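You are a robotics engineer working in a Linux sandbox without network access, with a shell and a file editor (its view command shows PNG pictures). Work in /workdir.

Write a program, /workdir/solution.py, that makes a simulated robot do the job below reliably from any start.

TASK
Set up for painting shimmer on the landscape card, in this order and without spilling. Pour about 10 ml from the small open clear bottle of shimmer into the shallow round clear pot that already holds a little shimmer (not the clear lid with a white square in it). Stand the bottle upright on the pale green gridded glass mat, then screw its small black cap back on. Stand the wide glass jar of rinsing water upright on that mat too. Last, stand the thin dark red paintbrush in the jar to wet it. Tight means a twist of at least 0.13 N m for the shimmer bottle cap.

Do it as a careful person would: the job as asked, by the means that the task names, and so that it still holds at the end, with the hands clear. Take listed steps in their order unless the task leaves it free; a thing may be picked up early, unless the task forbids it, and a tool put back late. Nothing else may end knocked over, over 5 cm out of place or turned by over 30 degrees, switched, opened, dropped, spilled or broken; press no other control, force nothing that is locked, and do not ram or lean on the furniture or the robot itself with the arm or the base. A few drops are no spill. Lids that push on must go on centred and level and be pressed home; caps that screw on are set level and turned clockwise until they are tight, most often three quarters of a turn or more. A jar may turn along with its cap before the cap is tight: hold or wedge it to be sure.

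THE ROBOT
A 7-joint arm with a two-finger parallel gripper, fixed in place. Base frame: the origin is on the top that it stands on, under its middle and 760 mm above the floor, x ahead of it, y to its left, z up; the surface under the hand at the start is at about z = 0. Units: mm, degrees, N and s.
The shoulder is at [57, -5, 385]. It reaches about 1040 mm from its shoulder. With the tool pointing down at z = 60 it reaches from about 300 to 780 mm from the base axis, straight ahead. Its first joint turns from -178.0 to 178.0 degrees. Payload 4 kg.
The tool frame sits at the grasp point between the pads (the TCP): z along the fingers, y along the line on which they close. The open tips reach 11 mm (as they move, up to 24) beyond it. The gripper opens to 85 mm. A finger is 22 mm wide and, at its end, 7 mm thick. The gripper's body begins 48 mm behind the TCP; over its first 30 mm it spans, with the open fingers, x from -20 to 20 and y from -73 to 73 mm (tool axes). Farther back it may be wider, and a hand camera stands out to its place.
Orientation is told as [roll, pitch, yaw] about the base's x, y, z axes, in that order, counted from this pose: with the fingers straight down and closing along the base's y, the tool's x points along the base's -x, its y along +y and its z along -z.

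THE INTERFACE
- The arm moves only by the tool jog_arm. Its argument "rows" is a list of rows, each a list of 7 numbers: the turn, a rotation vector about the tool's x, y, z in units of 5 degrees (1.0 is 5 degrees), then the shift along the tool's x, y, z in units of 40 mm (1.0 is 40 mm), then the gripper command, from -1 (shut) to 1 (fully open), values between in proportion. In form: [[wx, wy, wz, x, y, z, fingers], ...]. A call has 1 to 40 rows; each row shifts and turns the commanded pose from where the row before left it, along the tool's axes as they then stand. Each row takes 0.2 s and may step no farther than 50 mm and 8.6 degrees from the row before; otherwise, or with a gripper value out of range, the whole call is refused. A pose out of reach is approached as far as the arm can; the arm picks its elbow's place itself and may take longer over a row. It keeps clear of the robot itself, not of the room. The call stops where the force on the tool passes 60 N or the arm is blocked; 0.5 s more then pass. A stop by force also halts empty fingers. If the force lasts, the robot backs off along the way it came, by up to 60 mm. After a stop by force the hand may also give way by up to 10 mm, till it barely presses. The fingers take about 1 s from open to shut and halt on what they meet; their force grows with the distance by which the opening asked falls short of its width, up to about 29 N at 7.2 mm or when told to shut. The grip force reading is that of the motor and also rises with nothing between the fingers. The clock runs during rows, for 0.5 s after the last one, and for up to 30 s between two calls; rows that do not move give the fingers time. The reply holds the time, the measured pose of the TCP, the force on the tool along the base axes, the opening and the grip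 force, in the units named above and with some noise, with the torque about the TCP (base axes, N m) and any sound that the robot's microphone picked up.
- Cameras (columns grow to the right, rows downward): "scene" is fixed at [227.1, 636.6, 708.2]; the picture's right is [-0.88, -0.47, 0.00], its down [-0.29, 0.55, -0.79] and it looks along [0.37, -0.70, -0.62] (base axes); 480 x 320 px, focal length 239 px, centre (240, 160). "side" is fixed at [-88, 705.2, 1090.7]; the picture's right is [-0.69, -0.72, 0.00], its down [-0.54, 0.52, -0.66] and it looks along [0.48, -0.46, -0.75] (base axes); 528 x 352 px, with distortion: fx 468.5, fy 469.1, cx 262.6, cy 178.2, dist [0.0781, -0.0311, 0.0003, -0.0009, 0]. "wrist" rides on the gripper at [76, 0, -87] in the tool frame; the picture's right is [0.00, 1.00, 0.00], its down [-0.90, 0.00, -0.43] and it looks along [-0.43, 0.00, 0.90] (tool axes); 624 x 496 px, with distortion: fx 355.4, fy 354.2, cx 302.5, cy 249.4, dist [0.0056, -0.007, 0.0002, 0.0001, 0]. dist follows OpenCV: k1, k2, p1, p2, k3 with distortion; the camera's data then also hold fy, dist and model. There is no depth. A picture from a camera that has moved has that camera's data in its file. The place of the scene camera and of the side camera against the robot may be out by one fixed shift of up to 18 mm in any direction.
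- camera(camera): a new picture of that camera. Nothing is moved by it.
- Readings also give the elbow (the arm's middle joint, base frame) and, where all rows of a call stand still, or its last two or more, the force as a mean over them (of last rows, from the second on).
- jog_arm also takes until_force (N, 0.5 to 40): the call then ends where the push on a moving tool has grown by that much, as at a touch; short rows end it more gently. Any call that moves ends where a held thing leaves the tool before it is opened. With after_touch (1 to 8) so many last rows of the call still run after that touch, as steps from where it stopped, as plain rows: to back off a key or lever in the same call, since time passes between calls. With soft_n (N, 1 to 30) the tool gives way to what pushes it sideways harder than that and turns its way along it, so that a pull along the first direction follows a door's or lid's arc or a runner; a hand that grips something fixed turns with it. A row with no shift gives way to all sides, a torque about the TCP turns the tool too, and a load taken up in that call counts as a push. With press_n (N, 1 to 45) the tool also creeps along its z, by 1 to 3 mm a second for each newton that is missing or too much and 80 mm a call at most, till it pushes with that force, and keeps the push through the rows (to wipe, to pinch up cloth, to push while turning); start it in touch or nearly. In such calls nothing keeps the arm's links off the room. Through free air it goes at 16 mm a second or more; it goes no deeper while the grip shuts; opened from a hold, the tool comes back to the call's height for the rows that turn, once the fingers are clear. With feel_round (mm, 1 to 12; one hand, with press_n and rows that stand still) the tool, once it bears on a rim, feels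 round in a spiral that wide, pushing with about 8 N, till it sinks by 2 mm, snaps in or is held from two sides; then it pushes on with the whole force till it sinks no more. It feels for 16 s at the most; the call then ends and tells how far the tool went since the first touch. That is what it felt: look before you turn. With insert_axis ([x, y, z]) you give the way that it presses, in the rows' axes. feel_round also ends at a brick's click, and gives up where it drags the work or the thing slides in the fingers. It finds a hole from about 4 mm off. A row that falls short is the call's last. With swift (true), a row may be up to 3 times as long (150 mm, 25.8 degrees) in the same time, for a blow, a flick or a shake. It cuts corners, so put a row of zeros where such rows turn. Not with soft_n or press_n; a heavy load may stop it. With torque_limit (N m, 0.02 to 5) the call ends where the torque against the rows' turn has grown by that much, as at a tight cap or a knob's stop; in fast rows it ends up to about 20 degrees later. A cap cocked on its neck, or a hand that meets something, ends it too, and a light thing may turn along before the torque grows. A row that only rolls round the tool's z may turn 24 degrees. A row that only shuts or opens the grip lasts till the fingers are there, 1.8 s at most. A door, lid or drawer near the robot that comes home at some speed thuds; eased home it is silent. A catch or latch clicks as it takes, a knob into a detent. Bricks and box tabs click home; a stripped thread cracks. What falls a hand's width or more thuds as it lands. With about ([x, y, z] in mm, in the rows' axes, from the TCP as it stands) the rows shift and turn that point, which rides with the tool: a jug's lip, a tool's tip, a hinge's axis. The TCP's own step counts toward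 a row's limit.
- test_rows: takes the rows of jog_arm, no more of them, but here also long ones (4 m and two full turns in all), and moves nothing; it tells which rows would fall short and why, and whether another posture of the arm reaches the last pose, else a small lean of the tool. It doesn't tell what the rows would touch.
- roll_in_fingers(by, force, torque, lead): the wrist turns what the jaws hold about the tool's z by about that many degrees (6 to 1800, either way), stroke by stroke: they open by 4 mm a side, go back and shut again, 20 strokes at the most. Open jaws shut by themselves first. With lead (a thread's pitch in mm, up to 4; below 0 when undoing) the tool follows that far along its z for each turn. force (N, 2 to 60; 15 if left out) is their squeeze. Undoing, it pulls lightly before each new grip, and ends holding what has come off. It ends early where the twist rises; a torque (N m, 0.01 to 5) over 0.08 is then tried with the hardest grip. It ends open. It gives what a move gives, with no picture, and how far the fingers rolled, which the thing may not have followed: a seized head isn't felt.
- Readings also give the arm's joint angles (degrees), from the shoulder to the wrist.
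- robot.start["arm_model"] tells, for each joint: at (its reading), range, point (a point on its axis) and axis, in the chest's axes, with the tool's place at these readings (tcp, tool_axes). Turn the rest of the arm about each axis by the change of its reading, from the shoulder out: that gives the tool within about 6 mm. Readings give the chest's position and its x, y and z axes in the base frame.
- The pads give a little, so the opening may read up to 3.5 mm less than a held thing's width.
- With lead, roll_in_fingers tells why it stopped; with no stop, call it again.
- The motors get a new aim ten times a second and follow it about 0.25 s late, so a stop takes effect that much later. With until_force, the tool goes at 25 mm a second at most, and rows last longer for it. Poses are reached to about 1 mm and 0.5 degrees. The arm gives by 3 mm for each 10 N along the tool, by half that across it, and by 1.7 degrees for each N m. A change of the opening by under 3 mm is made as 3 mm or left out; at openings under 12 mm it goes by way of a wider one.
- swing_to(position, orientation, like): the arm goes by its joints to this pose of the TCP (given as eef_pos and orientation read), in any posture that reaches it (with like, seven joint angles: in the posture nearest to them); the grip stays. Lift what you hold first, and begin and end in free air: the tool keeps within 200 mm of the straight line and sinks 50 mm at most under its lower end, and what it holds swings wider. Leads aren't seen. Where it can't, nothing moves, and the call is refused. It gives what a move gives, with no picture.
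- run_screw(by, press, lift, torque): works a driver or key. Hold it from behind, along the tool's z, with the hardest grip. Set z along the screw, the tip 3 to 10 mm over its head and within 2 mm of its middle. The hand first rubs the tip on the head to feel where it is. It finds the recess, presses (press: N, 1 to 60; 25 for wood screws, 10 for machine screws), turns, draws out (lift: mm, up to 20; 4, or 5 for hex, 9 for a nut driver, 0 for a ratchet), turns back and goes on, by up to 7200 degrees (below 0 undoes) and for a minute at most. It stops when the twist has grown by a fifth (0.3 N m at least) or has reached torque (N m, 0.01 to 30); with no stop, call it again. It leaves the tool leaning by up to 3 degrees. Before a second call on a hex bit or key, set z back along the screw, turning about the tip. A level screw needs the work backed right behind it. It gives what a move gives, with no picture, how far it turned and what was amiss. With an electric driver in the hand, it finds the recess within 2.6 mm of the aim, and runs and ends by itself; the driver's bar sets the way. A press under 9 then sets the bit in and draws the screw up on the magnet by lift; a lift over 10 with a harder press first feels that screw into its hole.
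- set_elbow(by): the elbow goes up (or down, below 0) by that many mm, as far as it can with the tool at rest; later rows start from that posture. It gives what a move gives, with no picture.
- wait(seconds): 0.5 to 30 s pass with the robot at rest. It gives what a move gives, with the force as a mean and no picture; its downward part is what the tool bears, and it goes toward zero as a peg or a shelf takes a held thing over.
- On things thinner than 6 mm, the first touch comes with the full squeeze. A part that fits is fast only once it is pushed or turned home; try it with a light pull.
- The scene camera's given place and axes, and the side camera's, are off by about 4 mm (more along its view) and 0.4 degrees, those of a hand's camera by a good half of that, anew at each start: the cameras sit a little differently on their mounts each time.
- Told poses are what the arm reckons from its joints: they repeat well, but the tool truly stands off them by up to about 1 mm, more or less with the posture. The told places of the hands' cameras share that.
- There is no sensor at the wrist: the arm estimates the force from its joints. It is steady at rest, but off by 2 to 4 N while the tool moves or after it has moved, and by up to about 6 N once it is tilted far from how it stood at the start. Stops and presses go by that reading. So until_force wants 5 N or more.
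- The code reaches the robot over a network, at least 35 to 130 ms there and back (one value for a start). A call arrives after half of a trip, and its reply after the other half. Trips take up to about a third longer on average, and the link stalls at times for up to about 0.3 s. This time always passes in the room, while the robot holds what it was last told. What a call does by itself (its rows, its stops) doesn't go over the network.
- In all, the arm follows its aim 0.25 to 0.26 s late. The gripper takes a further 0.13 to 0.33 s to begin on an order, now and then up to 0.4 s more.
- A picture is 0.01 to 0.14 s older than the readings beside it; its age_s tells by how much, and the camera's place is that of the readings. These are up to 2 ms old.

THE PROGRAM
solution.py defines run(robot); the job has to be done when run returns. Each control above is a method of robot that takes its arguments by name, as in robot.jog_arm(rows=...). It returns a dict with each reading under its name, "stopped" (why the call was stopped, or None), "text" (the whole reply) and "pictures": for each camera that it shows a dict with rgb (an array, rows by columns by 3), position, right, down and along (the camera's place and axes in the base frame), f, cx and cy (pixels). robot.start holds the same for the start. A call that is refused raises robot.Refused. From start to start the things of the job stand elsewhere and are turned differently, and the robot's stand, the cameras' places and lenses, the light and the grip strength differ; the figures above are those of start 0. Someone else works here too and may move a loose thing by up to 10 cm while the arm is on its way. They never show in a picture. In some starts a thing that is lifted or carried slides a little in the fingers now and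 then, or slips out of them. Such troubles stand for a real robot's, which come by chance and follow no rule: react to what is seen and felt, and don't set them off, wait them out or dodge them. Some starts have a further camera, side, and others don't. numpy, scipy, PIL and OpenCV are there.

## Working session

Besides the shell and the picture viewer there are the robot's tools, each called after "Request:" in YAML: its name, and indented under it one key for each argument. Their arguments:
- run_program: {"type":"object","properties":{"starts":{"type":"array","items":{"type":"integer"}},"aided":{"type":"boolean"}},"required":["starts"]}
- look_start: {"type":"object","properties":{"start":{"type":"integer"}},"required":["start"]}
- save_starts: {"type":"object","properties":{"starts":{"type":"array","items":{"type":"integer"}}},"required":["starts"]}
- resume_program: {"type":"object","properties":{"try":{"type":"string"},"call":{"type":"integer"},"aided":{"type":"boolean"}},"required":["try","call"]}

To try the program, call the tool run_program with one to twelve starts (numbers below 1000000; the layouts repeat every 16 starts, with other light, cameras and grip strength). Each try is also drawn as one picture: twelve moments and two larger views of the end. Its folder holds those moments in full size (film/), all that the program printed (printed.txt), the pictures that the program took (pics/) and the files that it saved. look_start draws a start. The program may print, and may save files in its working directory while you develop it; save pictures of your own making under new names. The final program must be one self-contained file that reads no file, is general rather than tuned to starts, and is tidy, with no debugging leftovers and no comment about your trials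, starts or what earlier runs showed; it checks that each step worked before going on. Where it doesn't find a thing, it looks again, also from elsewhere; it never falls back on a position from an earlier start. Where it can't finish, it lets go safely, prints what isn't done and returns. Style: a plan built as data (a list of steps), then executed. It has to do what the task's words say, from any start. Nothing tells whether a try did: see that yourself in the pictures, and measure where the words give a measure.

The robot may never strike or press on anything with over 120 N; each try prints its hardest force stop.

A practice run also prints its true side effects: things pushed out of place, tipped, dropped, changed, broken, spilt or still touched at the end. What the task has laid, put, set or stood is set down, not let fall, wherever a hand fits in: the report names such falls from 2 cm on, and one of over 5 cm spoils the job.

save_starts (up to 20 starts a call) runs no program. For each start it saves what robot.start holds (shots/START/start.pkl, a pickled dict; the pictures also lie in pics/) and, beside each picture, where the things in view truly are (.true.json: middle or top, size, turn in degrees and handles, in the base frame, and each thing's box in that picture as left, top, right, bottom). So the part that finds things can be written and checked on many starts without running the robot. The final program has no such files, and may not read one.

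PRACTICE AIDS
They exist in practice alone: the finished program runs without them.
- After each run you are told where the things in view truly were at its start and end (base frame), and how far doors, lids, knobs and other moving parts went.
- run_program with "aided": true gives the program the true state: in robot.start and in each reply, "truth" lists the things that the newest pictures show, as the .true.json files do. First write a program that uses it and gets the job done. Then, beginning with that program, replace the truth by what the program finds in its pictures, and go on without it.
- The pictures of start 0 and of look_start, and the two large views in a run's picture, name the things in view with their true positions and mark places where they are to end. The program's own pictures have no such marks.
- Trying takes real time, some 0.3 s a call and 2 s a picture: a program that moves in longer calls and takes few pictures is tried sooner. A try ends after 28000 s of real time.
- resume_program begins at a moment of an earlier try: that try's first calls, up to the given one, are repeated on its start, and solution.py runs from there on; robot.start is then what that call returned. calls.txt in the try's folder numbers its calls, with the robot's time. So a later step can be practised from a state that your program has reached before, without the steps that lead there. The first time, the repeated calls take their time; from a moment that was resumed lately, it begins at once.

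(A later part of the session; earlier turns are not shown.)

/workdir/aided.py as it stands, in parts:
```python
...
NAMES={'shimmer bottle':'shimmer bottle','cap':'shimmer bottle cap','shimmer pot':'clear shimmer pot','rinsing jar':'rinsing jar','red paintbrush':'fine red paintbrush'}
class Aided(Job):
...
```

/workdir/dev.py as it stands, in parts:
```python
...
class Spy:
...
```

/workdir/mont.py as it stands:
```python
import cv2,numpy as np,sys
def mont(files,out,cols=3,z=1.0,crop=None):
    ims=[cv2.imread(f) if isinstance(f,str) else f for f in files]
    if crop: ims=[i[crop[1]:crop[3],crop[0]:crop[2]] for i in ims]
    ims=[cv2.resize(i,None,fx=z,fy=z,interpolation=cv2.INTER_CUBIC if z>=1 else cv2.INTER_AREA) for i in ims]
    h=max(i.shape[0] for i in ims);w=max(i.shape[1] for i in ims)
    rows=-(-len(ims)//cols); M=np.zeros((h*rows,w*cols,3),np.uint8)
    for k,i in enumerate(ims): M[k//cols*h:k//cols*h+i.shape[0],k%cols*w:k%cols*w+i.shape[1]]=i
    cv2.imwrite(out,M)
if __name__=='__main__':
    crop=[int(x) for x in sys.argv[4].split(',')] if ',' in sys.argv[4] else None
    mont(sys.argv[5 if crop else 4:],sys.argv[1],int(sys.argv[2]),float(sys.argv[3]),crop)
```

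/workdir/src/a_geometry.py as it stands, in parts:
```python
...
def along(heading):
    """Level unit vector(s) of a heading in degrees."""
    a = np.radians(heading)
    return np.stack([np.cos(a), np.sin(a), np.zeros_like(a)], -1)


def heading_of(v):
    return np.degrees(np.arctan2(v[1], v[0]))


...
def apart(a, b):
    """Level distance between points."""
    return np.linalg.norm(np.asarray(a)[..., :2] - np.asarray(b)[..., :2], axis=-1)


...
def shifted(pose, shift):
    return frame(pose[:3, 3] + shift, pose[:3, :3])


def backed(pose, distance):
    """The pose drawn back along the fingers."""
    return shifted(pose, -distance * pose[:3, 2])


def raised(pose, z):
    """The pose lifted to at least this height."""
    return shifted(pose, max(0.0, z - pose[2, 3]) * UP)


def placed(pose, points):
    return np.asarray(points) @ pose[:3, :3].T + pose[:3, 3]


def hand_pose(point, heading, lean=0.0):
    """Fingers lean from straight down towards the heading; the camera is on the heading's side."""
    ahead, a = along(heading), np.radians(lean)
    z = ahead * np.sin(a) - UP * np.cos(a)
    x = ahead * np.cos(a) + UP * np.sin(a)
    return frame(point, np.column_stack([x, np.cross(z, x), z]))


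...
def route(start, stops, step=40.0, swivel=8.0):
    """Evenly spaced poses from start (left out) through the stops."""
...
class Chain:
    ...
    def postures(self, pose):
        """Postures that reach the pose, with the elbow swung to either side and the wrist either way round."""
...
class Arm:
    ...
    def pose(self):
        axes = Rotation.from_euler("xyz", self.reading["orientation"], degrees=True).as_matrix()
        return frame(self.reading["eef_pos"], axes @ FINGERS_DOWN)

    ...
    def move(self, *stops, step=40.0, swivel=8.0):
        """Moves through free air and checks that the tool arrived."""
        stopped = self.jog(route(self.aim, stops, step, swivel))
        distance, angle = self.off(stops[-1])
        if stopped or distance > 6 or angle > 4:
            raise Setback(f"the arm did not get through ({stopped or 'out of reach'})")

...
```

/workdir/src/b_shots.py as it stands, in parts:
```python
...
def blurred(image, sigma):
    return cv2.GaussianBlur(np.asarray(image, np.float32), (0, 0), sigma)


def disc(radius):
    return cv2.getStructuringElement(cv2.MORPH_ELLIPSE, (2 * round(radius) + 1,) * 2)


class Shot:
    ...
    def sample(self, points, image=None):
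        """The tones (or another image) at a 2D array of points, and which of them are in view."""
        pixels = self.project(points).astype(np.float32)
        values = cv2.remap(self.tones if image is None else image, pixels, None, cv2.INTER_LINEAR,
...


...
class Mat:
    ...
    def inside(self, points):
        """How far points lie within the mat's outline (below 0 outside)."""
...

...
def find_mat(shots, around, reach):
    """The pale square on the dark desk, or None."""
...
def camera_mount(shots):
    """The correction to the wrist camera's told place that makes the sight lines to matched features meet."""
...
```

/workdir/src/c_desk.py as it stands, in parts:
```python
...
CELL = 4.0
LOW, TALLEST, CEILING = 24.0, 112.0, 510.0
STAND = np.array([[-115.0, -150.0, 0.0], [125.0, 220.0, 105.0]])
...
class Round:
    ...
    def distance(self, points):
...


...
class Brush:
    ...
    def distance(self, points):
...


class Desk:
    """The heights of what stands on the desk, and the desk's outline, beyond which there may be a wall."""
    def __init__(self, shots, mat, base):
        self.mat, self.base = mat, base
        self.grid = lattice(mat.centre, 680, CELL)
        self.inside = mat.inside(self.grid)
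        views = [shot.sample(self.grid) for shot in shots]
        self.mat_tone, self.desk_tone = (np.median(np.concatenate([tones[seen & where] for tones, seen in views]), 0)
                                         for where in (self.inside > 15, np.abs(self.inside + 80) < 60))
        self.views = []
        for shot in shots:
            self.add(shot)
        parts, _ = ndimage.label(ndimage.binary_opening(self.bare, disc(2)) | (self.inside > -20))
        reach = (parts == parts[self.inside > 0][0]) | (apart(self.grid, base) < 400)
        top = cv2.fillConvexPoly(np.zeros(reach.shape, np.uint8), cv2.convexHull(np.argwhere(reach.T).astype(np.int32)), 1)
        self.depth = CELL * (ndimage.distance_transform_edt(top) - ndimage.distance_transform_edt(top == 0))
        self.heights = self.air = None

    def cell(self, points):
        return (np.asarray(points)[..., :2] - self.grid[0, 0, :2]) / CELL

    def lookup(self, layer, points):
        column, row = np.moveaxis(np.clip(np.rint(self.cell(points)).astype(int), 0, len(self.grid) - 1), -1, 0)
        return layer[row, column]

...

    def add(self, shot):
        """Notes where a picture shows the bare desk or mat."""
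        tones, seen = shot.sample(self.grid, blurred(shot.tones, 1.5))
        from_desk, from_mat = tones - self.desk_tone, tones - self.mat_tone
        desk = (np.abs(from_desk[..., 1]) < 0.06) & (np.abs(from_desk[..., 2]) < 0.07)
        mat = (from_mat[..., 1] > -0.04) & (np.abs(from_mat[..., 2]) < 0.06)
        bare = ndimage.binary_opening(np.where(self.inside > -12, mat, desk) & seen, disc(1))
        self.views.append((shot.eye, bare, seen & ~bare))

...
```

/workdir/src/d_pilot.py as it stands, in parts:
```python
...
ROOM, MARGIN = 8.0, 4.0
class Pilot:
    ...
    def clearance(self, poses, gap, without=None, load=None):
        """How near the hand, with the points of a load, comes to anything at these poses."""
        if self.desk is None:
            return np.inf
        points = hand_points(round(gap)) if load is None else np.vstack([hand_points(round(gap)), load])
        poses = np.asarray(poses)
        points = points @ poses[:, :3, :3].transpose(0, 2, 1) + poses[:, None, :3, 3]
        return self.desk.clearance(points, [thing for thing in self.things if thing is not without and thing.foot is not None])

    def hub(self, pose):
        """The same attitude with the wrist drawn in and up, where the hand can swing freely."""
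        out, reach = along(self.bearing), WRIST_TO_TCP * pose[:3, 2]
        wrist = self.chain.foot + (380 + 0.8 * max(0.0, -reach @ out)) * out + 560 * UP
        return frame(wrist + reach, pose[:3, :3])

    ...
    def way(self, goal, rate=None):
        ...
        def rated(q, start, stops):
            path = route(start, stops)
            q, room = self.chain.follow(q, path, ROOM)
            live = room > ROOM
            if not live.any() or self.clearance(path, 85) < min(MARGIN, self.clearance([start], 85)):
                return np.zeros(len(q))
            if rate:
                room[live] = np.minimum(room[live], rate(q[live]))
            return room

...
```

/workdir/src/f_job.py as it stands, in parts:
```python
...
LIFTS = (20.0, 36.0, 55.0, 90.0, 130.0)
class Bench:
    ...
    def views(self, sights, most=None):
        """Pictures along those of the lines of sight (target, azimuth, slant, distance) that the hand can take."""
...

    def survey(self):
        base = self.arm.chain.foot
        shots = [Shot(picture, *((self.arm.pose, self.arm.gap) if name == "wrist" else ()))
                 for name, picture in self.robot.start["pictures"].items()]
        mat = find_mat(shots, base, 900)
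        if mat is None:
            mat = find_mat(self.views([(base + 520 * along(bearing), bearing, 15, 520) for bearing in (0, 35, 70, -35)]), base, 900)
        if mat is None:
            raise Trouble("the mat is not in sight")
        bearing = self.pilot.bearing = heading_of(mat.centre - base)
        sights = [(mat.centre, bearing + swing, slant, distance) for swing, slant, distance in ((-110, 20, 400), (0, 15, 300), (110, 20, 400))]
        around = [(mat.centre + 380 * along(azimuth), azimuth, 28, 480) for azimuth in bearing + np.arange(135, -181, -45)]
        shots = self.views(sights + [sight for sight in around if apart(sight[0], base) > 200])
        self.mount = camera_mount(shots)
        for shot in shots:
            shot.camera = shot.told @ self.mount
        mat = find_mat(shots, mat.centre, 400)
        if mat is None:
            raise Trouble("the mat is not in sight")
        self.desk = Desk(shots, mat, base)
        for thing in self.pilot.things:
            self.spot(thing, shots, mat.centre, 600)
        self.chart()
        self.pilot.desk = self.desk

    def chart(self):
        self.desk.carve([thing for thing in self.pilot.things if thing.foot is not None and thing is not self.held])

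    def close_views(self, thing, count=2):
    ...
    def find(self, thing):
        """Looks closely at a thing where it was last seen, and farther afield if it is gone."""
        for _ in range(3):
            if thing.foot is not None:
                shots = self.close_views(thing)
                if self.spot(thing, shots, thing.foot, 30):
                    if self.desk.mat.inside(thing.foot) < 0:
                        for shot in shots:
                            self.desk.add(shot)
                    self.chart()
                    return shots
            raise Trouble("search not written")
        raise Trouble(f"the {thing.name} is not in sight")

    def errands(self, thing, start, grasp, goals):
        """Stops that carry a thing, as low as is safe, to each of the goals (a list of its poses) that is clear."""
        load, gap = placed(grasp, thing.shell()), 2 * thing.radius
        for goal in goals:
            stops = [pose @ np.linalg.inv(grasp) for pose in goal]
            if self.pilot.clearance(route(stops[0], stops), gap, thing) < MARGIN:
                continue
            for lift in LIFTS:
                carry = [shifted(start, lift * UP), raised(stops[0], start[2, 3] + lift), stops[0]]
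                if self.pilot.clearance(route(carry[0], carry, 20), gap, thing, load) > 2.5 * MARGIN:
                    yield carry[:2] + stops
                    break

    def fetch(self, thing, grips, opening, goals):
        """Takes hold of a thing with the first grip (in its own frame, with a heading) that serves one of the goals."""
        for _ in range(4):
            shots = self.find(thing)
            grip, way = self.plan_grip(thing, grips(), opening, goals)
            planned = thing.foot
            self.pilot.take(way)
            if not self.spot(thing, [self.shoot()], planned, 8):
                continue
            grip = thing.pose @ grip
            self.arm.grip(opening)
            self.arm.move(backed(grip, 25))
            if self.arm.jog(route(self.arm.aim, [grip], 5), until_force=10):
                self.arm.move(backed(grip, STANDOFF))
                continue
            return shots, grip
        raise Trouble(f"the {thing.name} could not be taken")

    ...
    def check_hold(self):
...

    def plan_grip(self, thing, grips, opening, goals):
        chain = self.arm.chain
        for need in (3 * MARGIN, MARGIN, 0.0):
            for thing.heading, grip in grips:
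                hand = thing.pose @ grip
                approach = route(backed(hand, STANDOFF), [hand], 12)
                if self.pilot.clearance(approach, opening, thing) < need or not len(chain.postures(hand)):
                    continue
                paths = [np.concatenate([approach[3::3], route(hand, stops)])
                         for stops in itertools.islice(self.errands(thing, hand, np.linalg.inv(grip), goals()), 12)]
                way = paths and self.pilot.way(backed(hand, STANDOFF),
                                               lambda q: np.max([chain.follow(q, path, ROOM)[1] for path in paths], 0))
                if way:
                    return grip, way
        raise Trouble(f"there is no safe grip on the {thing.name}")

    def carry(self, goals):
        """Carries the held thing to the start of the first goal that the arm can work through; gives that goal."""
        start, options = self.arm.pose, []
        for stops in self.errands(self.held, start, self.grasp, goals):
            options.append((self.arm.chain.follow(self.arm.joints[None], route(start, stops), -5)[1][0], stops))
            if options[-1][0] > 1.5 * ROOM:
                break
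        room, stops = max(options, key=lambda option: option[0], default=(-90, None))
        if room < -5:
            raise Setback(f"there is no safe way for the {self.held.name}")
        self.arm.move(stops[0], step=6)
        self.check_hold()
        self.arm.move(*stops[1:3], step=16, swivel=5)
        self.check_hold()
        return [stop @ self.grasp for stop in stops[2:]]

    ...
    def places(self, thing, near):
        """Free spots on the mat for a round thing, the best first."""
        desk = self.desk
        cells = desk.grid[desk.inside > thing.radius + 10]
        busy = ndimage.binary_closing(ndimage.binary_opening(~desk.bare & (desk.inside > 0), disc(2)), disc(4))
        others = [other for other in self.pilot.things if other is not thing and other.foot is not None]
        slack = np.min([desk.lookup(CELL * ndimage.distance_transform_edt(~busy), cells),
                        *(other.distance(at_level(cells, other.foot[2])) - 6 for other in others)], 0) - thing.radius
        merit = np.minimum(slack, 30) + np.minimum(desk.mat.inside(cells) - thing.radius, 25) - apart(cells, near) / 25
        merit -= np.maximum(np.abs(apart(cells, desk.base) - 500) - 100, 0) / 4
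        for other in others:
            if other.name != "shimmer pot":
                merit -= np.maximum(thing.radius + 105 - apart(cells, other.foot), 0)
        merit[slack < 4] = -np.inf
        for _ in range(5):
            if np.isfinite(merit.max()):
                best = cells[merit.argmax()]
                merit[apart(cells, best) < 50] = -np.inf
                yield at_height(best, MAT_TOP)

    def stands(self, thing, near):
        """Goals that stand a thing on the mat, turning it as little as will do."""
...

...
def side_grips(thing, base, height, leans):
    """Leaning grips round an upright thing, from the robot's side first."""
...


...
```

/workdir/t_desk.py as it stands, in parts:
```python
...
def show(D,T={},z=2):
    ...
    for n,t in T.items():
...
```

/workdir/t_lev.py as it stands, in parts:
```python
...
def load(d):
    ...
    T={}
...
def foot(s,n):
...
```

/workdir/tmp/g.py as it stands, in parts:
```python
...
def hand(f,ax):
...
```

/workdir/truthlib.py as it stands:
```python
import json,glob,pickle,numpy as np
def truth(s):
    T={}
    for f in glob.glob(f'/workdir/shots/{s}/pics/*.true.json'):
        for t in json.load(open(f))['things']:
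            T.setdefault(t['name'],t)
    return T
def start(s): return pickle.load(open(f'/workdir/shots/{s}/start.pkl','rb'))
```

View /workdir/runs/017_start3/film.png

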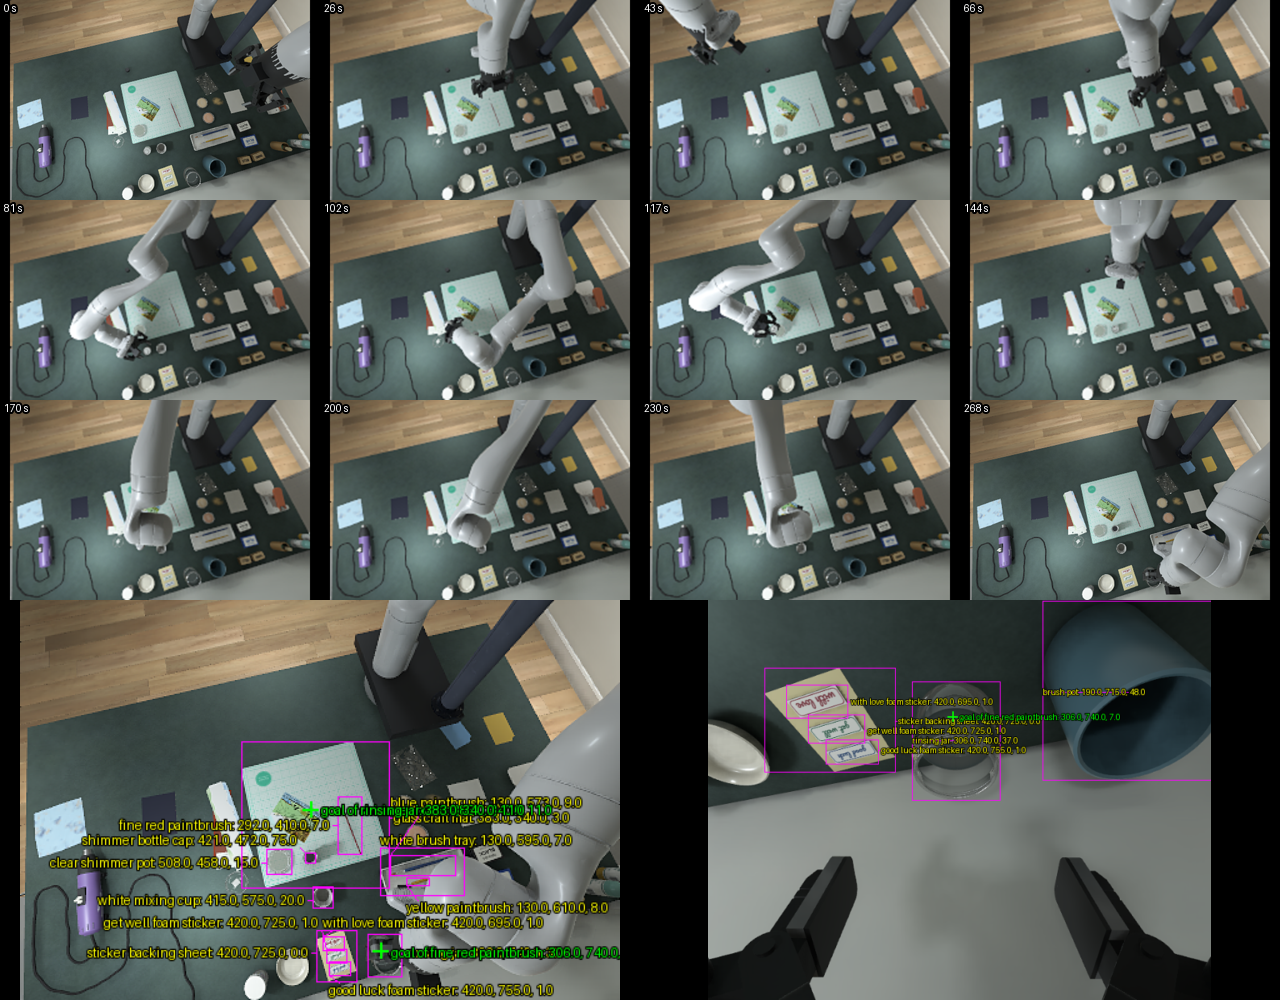

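```bash
cd /workdir && python - <<'EOF'
import re
s=open('aided.py').read()
s=s[:s.index('def go(')]+'''def dump(J,name):
    r=J.robot; J.robot=J.arm.robot=None
    try: pickle.dump((J.__dict__,r.truth,r.n),open(name,'wb'))
    finally: J.robot=J.arm.robot=r
def restore(path,robot=None,cls=None):
    cls=cls or Aided; d,T,n=pickle.load(open(path,'rb')); J=cls.__new__(cls); J.__dict__.update(d)
    if robot is not None:
        robot.truth={**T,**robot.truth}; robot.n=n; robot.last=J.arm.reading
    J.robot=J.arm.robot=robot; J.T=T
    return J
def go(robot,cls=Aided,resume=None,only=None):
    r=Spy(robot); log=[]
    plan=PLAN
    if resume:
        J=restore(resume,r,cls); names=[s.__name__ for _,s in PLAN]; plan=PLAN[names.index(os.path.basename(resume)[6:-4])+1:]
    else: J=cls(r)
    for label,step in plan[:only]:
        J.tag={'survey':'s'}.get(step.__name__,step.__name__); t0=time.time()
        try: getattr(J,step.__name__)()
        except Exception as e:
            traceback.print_exc(file=sys.stdout); log.append(f'FAILED {label} #{r.n} {e!r}'); dump(J,'state_failed.pkl'); break
        log.append(f'{step.__name__} #{r.n} {time.time()-t0:.0f}s'); dump(J,f'state_{step.__name__}.pkl')
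    print('.\\n'*22,'; '.join(log))
'''
open('aided.py','w').write(s)
EOF
cat > t_jar.py <<'EOF'
from aided import *
from t_lev import load,foot
from t_desk import show
from truthlib import start
import types
d='runs/017_start3'; S=load(d); S0=[s for s in S if s.tag.startswith('s:')]
M=camera_mount(S0)
for s in S: s.camera=s.told@M
st=start(3); r=types.SimpleNamespace(start=st); J=Aided(r); J.arm.reading={**st,**S[-1].reading}
mat=find_mat(S0,[400,300],400); J.desk=J.pilot.desk=Desk(S0,mat,J.arm.chain.foot); J.pilot.bearing=heading_of(mat.centre-J.desk.base)
for s in S[-2:]: J.desk.add(s)
for t in J.pilot.things: t.foot=foot(S[-1],NAMES[t.name])
J.brush.heading=95; J.cap.foot=None
J.chart(); cv2.imwrite('tmp/m.png',show(J.desk,S[-1].T,3))
jar=J.jar
for h,grip in side_grips(jar,J.desk.base,53,(35,20,48,60))[:40]:
    jar.heading=h; hand=jar.pose@grip; ap=route(backed(hand,STANDOFF),[hand],12)
    print(round(h),round(np.degrees(np.arccos(-hand[2,2]))),round(J.pilot.clearance(ap,85,jar),1),len(J.arm.chain.postures(hand)),len(list(itertools.islice(J.errands(jar,hand,np.linalg.inv(grip),J.stands(jar,jar.foot)),3))))
EOF
python t_jar.py
```

```text
72 35 -13.5 30 0
62 35 -13.5 30 0
82 35 -9.5 30 0
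52 35 -13.5 30 0
92 35 -9.5 30 0
72 20 -42.4 30 0
42 35 -14.3 30 0
102 35 -13.5 30 0
62 20 -42.4 30 0
82 20 -42.4 30 0
32 35 -20.5 30 0
112 35 -13.5 30 0
52 20 -38.8 30 0
92 20 -42.4 30 0
22 35 -29.1 30 0
72 48 -2.0 30 0
122 35 -13.5 30 0
42 20 -45.8 30 0
102 20 -42.4 30 0
12 35 -44.8 30 0
62 48 -2.0 30 0
82 48 -2.0 30 0
132 35 -9.5 30 0
32 20 -47.9 30 0
112 20 -42.4 30 0
2 35 -79.2 0 0
52 48 -2.0 30 0
92 48 6.0 30 0
142 35 -14.3 0 0
22 20 -54.4 30 0
72 60 -2.0 30 0
122 20 -40.9 30 0
-8 35 -119.3 0 0
42 48 -2.0 30 0
102 48 10.0 30 0
152 35 -22.9 0 0
12 20 -60.0 30 0
62 60 -2.0 30 0
82 60 -2.0 30 0
132 20 -40.3 30 0
```

View /workdir/tmp/m.png

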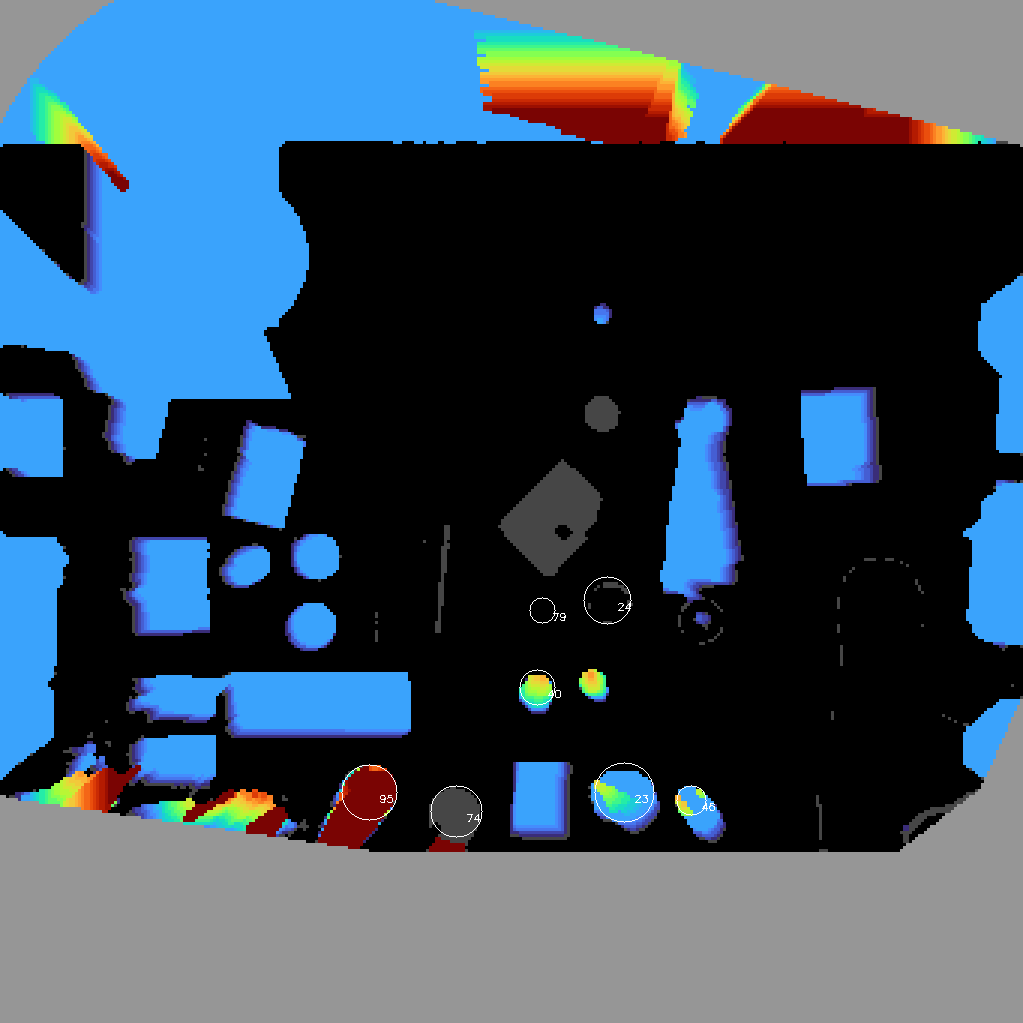

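```bash
cd /workdir && python - <<'EOF'
s=open('src/c_desk.py').read()
old=s[s.index('    def add(self, shot):'):]
new='''    def add(self, shot, things):
        """Notes where a picture shows the bare desk or mat, and what the things of the job hide in it."""
        tones, seen = shot.sample(self.grid, blurred(shot.tones, 1.5))
        from_desk, from_mat = tones - self.desk_tone, tones - self.mat_tone
        desk = (np.abs(from_desk[..., 1]) < 0.06) & (np.abs(from_desk[..., 2]) < 0.07)
        mat = (from_mat[..., 1] > -0.04) & (np.abs(from_mat[..., 2]) < 0.06)
        bare = ndimage.binary_opening(np.where(self.inside > -12, mat, desk) & seen, disc(1))
        explained = np.zeros(bare.shape, np.uint8)
        for thing in things:
            shell = placed(thing.pose, thing.shell(5))
            shadow = shot.eye + (shell - shot.eye) * shot.eye[2] / (shot.eye[2] - shell[:, 2:])
            cv2.fillConvexPoly(explained, cv2.convexHull(np.rint(self.cell(shadow)).astype(np.int32)), 1)
        self.views.append((shot.eye, bare, seen & ~bare & (explained == 0)))
        self.bare |= bare
        self.seen |= seen

    def carve(self):
        """Maps the space that no picture sees through. Where it hides no bare ground, it counts as low."""
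        parts, _ = ndimage.label(ndimage.binary_opening(self.bare, disc(2)) | (self.inside > -20))
        reach = (parts == parts[self.inside > 0][0]) | (apart(self.grid, self.base) < 400)
        top = cv2.fillConvexPoly(np.zeros(reach.shape, np.uint8), cv2.convexHull(np.argwhere(reach.T).astype(np.int32)), 1)
        self.depth = CELL * (ndimage.distance_transform_edt(top) - ndimage.distance_transform_edt(top == 0))
        self.covered = ~self.bare & (self.depth > 0) & (np.any([hidden for *_, hidden in self.views], 0) | ~self.seen)
        fringe = ndimage.binary_dilation(self.covered, disc(1))
        kinds = [(bare + 2 * ndimage.binary_erosion(hidden & ~fringe, disc(1))).astype(np.uint8) for _, bare, hidden in self.views]
        levels = np.arange(0.0, TALLEST + 40, CELL)
        heights, standing = np.zeros(top.shape), self.covered.copy()
        for z in levels[levels <= TALLEST]:
            behind = []
            for (eye, _, _), kind in zip(self.views, kinds):
                scale, (x, y) = eye[2] / (eye[2] - z), self.cell(eye)
                stretch = np.array([[scale, 0, x * (1 - scale)], [0, scale, y * (1 - scale)]])
                behind.append(cv2.warpAffine(kind, stretch, kind.shape, flags=cv2.INTER_NEAREST | cv2.WARP_INVERSE_MAP))
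            behind = np.array(behind)
            standing &= ~(behind == 1).any(0)
            heights[standing & ((behind == 2).any(0) | ((z <= LOW) & (self.inside < -12)))] = z
        self.heights = ndimage.grey_opening(heights, 2)
        self.air = CELL * ndimage.distance_transform_edt(self.heights[..., None] < np.maximum(levels, 1)) - CELL / 2

    def clearance(self, points, things):
        """How near each row of points comes to the wall, the robot's stand, the clutter and the things."""
        z, span = points[..., 2], self.mat.centre - self.base
        lane = self.base + np.clip((points - self.base) @ span / (span @ span), 0, 1)[..., None] * span
        gaps = np.min([self.lookup(self.depth, points) - 4 - np.maximum(z - 60, 0) / 4,
                       CEILING + 2 * np.maximum(380 - apart(points, lane), 0) - z,
                       np.maximum(STAND[0] - points, points - STAND[1]).max(-1), apart(points, self.base) - 110], 0)
        low = z < TALLEST + 36
        air = self.air[(*self.index(points[low]), np.maximum(z[low] / CELL, 0).astype(int))]
        gaps[low] = np.min([gaps[low], air, *(thing.distance(points[low]) for thing in things)], 0)
        return np.minimum(gaps.min(-1), 40.0)
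'''
s=s.replace(old,new)
old=s[s.index('        self.views = []\n'):s.index('    def add(self, shot, things)')]
new='''        self.views = []
        self.bare, self.seen = np.zeros((2, *self.inside.shape), bool)
        self.depth = self.covered = self.heights = self.air = None

    def cell(self, points):
        return (np.asarray(points)[..., :2] - self.grid[0, 0, :2]) / CELL

    def index(self, points):
        """The rows and columns of the cells under these points."""
        return tuple(np.moveaxis(np.clip(np.rint(self.cell(points)).astype(int), 0, len(self.grid) - 1), -1, 0)[::-1])

    def lookup(self, layer, points):
        return layer[self.index(points)]

'''
s=s.replace(old,new)
open('src/c_desk.py','w').write(s)

s=open('src/d_pilot.py').read()
s=s.replace('''        """How near the hand, with the points of a load, comes to anything at these poses."""
        if self.desk is None:
            return np.inf
''','''        """How near the hand, with the points of a load, comes to anything at each of these poses."""
        if self.desk is None:
            return np.full(len(poses), np.inf)
''')
s=s.replace("if not live.any() or self.clearance(path, 85) < min(MARGIN, self.clearance([start], 85)):","if not live.any() or not self.passable([start, *path], 85, MARGIN):")
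s=s.replace('''    def hub(self, pose):''','''    def passable(self, path, gap, need, without=None, load=None):
        """Whether a path keeps this clearance, or gains it as it leaves a tight start."""
        clearance, places = self.clearance(path, gap, without, load), np.asarray(path)[:, :3, 3]
        gained = clearance[0] - CELL + np.linalg.norm(places - places[0], axis=1) / 8
        return bool((clearance >= np.minimum(need, gained)).all())

    def hub(self, pose):''')
open('src/d_pilot.py','w').write(s)

s=open('src/f_job.py').read()
s=s.replace('''        self.chart()
        self.pilot.desk = self.desk

    def chart(self):
        self.desk.carve([thing for thing in self.pilot.things if thing.foot is not None and thing is not self.held])
''','''        self.chart(shots)
        self.pilot.desk = self.desk

    def chart(self, shots):
        for shot in shots:
            self.desk.add(shot, [thing for thing in self.pilot.things if thing.foot is not None])
        self.desk.carve()
''')
s=s.replace('''                    if self.desk.mat.inside(thing.foot) < 0:
                        for shot in shots:
                            self.desk.add(shot)
                    self.chart()
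''','''                    self.chart(shots if self.desk.mat.inside(thing.foot) < 0 else [])
''')
s=s.replace("self.pilot.clearance(route(stops[0], stops), gap, thing) < MARGIN","self.pilot.clearance(route(stops[0], stops), gap, thing).min() < MARGIN")
s=s.replace("if self.pilot.clearance(route(carry[0], carry, 20), gap, thing, load) > 2.5 * MARGIN:","if self.pilot.passable([start, *route(start, carry, 20)], gap, 2.5 * MARGIN, thing, load):")
s=s.replace("self.pilot.clearance(approach, opening, thing) < need","self.pilot.clearance(approach, opening, thing).min() < need")
s=s.replace("ndimage.binary_opening(~desk.bare & (desk.inside > 0), disc(2))","ndimage.binary_opening(desk.covered & (desk.inside > 0), disc(2))")
open('src/f_job.py','w').write(s)
s=open('t_jar.py').read()
s=s.replace("for s in S[-2:]: J.desk.add(s)\n","for t in J.pilot.things: t.foot=foot(S0[-1],NAMES[t.name])\nJ.brush.heading=95; J.chart(S0)\n").replace("J.chart(); ","J.chart(S[-2:]); ").replace("J.pilot.clearance(ap,85,jar),1","J.pilot.clearance(ap,85,jar).min(),1").replace('[:40]','[:60:3]')
open('t_jar.py','w').write(s)
EOF
python t_jar.py
```

```text
72 35 -13.5 30 0
52 35 -13.5 30 0
42 35 -14.3 30 0
82 20 -42.4 30 0
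52 20 -38.8 30 0
72 48 -2.0 30 3
102 20 -42.4 30 0
82 48 -2.0 30 3
112 20 -42.4 30 0
92 48 6.0 30 0
72 60 -2.0 30 3
42 48 -2.0 30 0
12 20 -58.0 30 0
132 20 -40.3 30 0
112 48 13.5 30 0
52 60 -2.0 30 0
-28 35 -189.9 0 0
172 35 -49.3 0 0
102 60 10.0 30 0
12 48 -33.0 30 0
```

View /workdir/tmp/m.png

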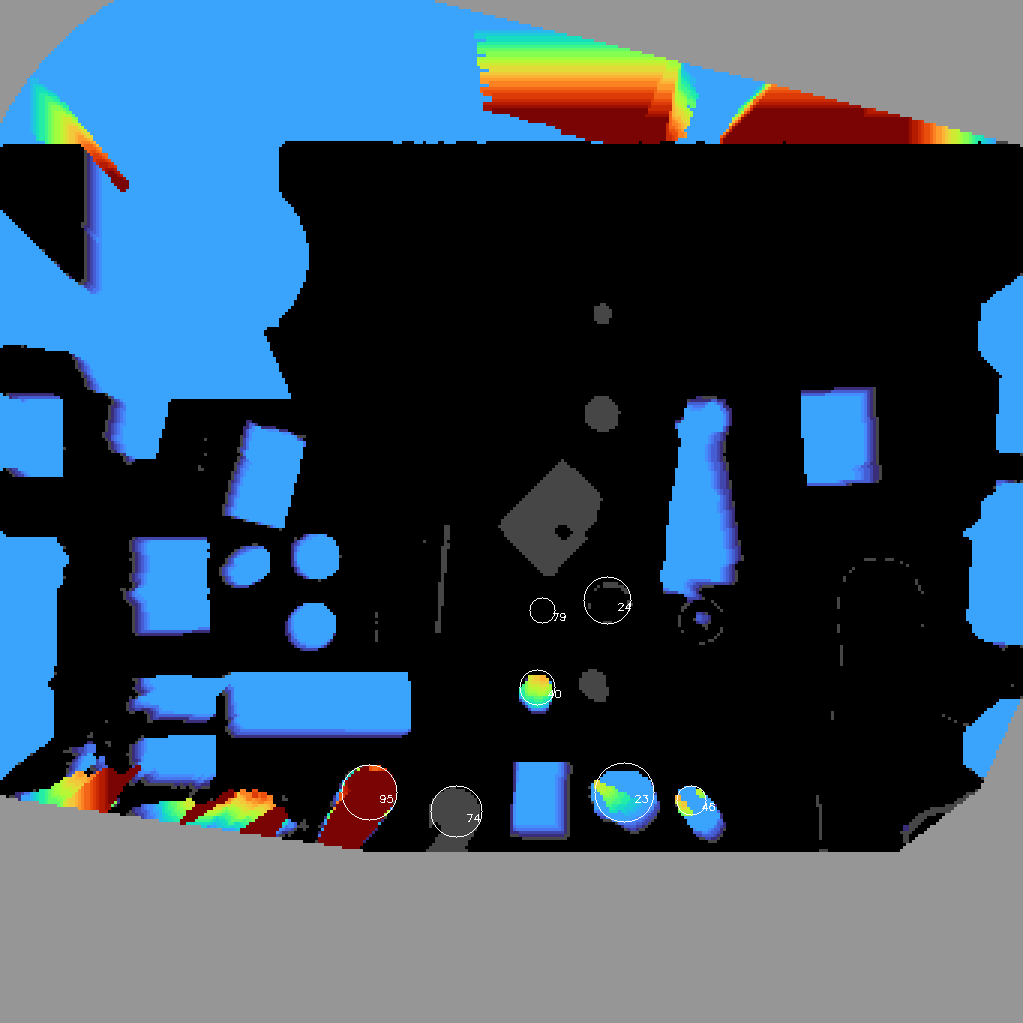

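```bash
cd /workdir && python - <<'EOF'
s=open('src/f_job.py').read()
old=s[s.index('    def errands('):s.index('    def fetch(')]
new='''    def errands(self, thing, start, grasp, goals):
        """Ways to carry a thing, as low as is safe, to each goal (a list of its poses) that is clear.

        Each way is a list of tool poses: lifted, drawn back, above the goal, and then those of the goal.
        """
        load, gap = placed(grasp, thing.shell()), 2 * thing.radius

        def passable(*stops):
            return self.pilot.passable([start, *route(start, stops, 20)], gap, 2.5 * MARGIN, thing, load)

        lifted, behind = shifted(start, LIFTS[0] * UP), -along(heading_of(start[:3, 0]))
        exits = [shifted(start, lift * UP + back * behind) for lift in LIFTS for back in (0, 70)]
        exits = [leave for leave in exits if passable(lifted, leave)]
        for goal in goals if exits else ():
            stops = [pose @ np.linalg.inv(grasp) for pose in goal]
            if self.pilot.clearance(route(stops[0], stops), gap, thing).min() >= MARGIN:
                ways = ([lifted, leave, raised(stops[0], leave[2, 3]), *stops] for leave in exits)
                yield from itertools.islice((way for way in ways if passable(*way[:4])), 1)

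'''
s=s.replace(old,new)
s=s.replace('''        self.arm.move(*stops[1:3], step=16, swivel=5)
        self.check_hold()
        return [stop @ self.grasp for stop in stops[2:]]''','''        self.arm.move(*stops[1:4], step=16, swivel=5)
        self.check_hold()
        return [stop @ self.grasp for stop in stops[3:]]''')
open('src/f_job.py','w').write(s)
s=open('t_jar.py').read()
s+='''
t=time.time(); g,w=J.plan_grip(jar,side_grips(jar,J.desk.base,53,(35,20,48,60)),85,lambda:J.stands(jar,jar.foot)); print(time.time()-t,jar.heading,g.round(1),w[1])
'''
open('t_jar.py','w').write(s)
EOF
time python t_jar.py
```

```text
72 35 -13.5 30 0
52 35 -13.5 30 0
42 35 -14.3 30 0
82 20 -42.4 30 0
52 20 -38.8 30 0
72 48 -2.0 30 3
102 20 -42.4 30 0
82 48 -2.0 30 3
112 20 -42.4 30 0
92 48 6.0 30 0
72 60 -2.0 30 3
42 48 -2.0 30 0
12 20 -58.0 30 0
132 20 -40.3 30 0
112 48 13.5 30 0
52 60 -2.0 30 0
-28 35 -189.9 0 0
172 35 -49.3 0 0
102 60 10.0 30 0
12 48 -33.0 30 0Traceback (most recent call last):
  File "/workdir/t_jar.py", line 21, in <module>
    t=time.time(); g,w=J.plan_grip(jar,side_grips(jar,J.desk.base,53,(35,20,48,60)),85,lambda:J.stands(jar,jar.foot)); print(time.time()-t,jar.heading,g.round(1),w[1])
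                       ~~~~~~~~~~~^^^^^^^^^^^^^^^^^^^^^^^^^^^^^^^^^^^^^^^^^^^^^^^^^^^^^^^^^^^^^^^^^^^^^^^^^^^^^^^^^^^
  File "/workdir/src/f_job.py", line 141, in plan_grip
    raise Trouble(f"there is no safe grip on the {thing.name}")
dev.Trouble: there is no safe grip on the rinsing jar

real	0m8.725s
user	0m8.631s
sys	0m0.750s
```

```bash
cd /workdir && python - <<'EOF'
s=open('t_jar.py').read()
s=s[:s.index('for h,grip in')]+'''
jar.heading=112; grip=hand_pose(53*UP,0,48); hand=jar.pose@grip; load=placed(np.linalg.inv(grip),jar.shell())
np.set_printoptions(precision=0,suppress=True,linewidth=200)
print(list(J.places(jar,jar.foot)))
lifted=shifted(hand,20*UP); behind=-along(112)
for lift in (20,36,55):
  for back in (0,70):
    path=[hand,*route(hand,[lifted,shifted(hand,lift*UP+back*behind)],20)]
    print(lift,back,J.pilot.clearance(path,70,jar),J.pilot.clearance(path,70,jar,load))
'''
open('t_jar2.py','w').write(s)
EOF
time python t_jar2.py
```

```text
[array([356., 272.,   5.]), array([392., 236.,   5.]), array([340., 224.,   5.]), array([296., 248.,   5.]), array([444., 236.,   5.])]
20 0 [13.  8.  8.] [12.  8.  8.]
20 70 [13.  8. 24. 38. 32. 29.] [12.  8. 24. 30. 25. 18.]
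36 0 [13.  8.  4.] [12.  8.  4.]
36 70 [13.  8. 23. 38. 40. 40.] [12.  8. 22. 32. 27. 25.]
55 0 [13.  8.  4. -0.] [12.  8.  3. -1.]
55 70 [13.  8. 22. 36. 40. 40.] [12.  8. 21. 35. 32. 35.]
real	0m3.817s
user	0m3.811s
sys	0m0.686s
```

```bash
cd /workdir && python - <<'EOF'
s=open('src/f_job.py').read()
s=s.replace('''        load, gap = placed(grasp, thing.shell()), 2 * thing.radius

        def passable(*stops):
            return self.pilot.passable([start, *route(start, stops, 20)], gap, 2.5 * MARGIN, thing, load)

        lifted, behind = shifted(start, LIFTS[0] * UP), -along(heading_of(start[:3, 0]))
''','''        load, gap = placed(grasp, thing.shell()), 2 * thing.radius
        lifted, behind = shifted(start, LIFTS[0] * UP), -along(heading_of(start[:3, 0]))

        def passable(*stops):
            return self.pilot.passable([lifted, *route(lifted, stops, 20)], gap, 2.5 * MARGIN, thing, load)

''').replace("if passable(lifted, leave)]","if passable(leave)]").replace("passable(*way[:4])","passable(*way[1:4])")
open('src/f_job.py','w').write(s)
EOF
time python t_jar.py | tail -8
```

```text
172 35 -49.3 0 3
102 60 10.0 30 3
12 48 -33.0 30 3
1.162503957748413 111.61151976341263 [[ 0.7  0.   0.7  0. ]
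 [ 0.  -1.   0.   0. ]
 [ 0.7  0.  -0.7 53. ]
 [ 0.   0.   0.   1. ]] [ 84.61659401  27.74090999  52.77703617 113.74403506  99.23311958
 -68.5555662  -57.71243081]
real	0m8.477s
user	0m8.435s
sys	0m0.685s
```

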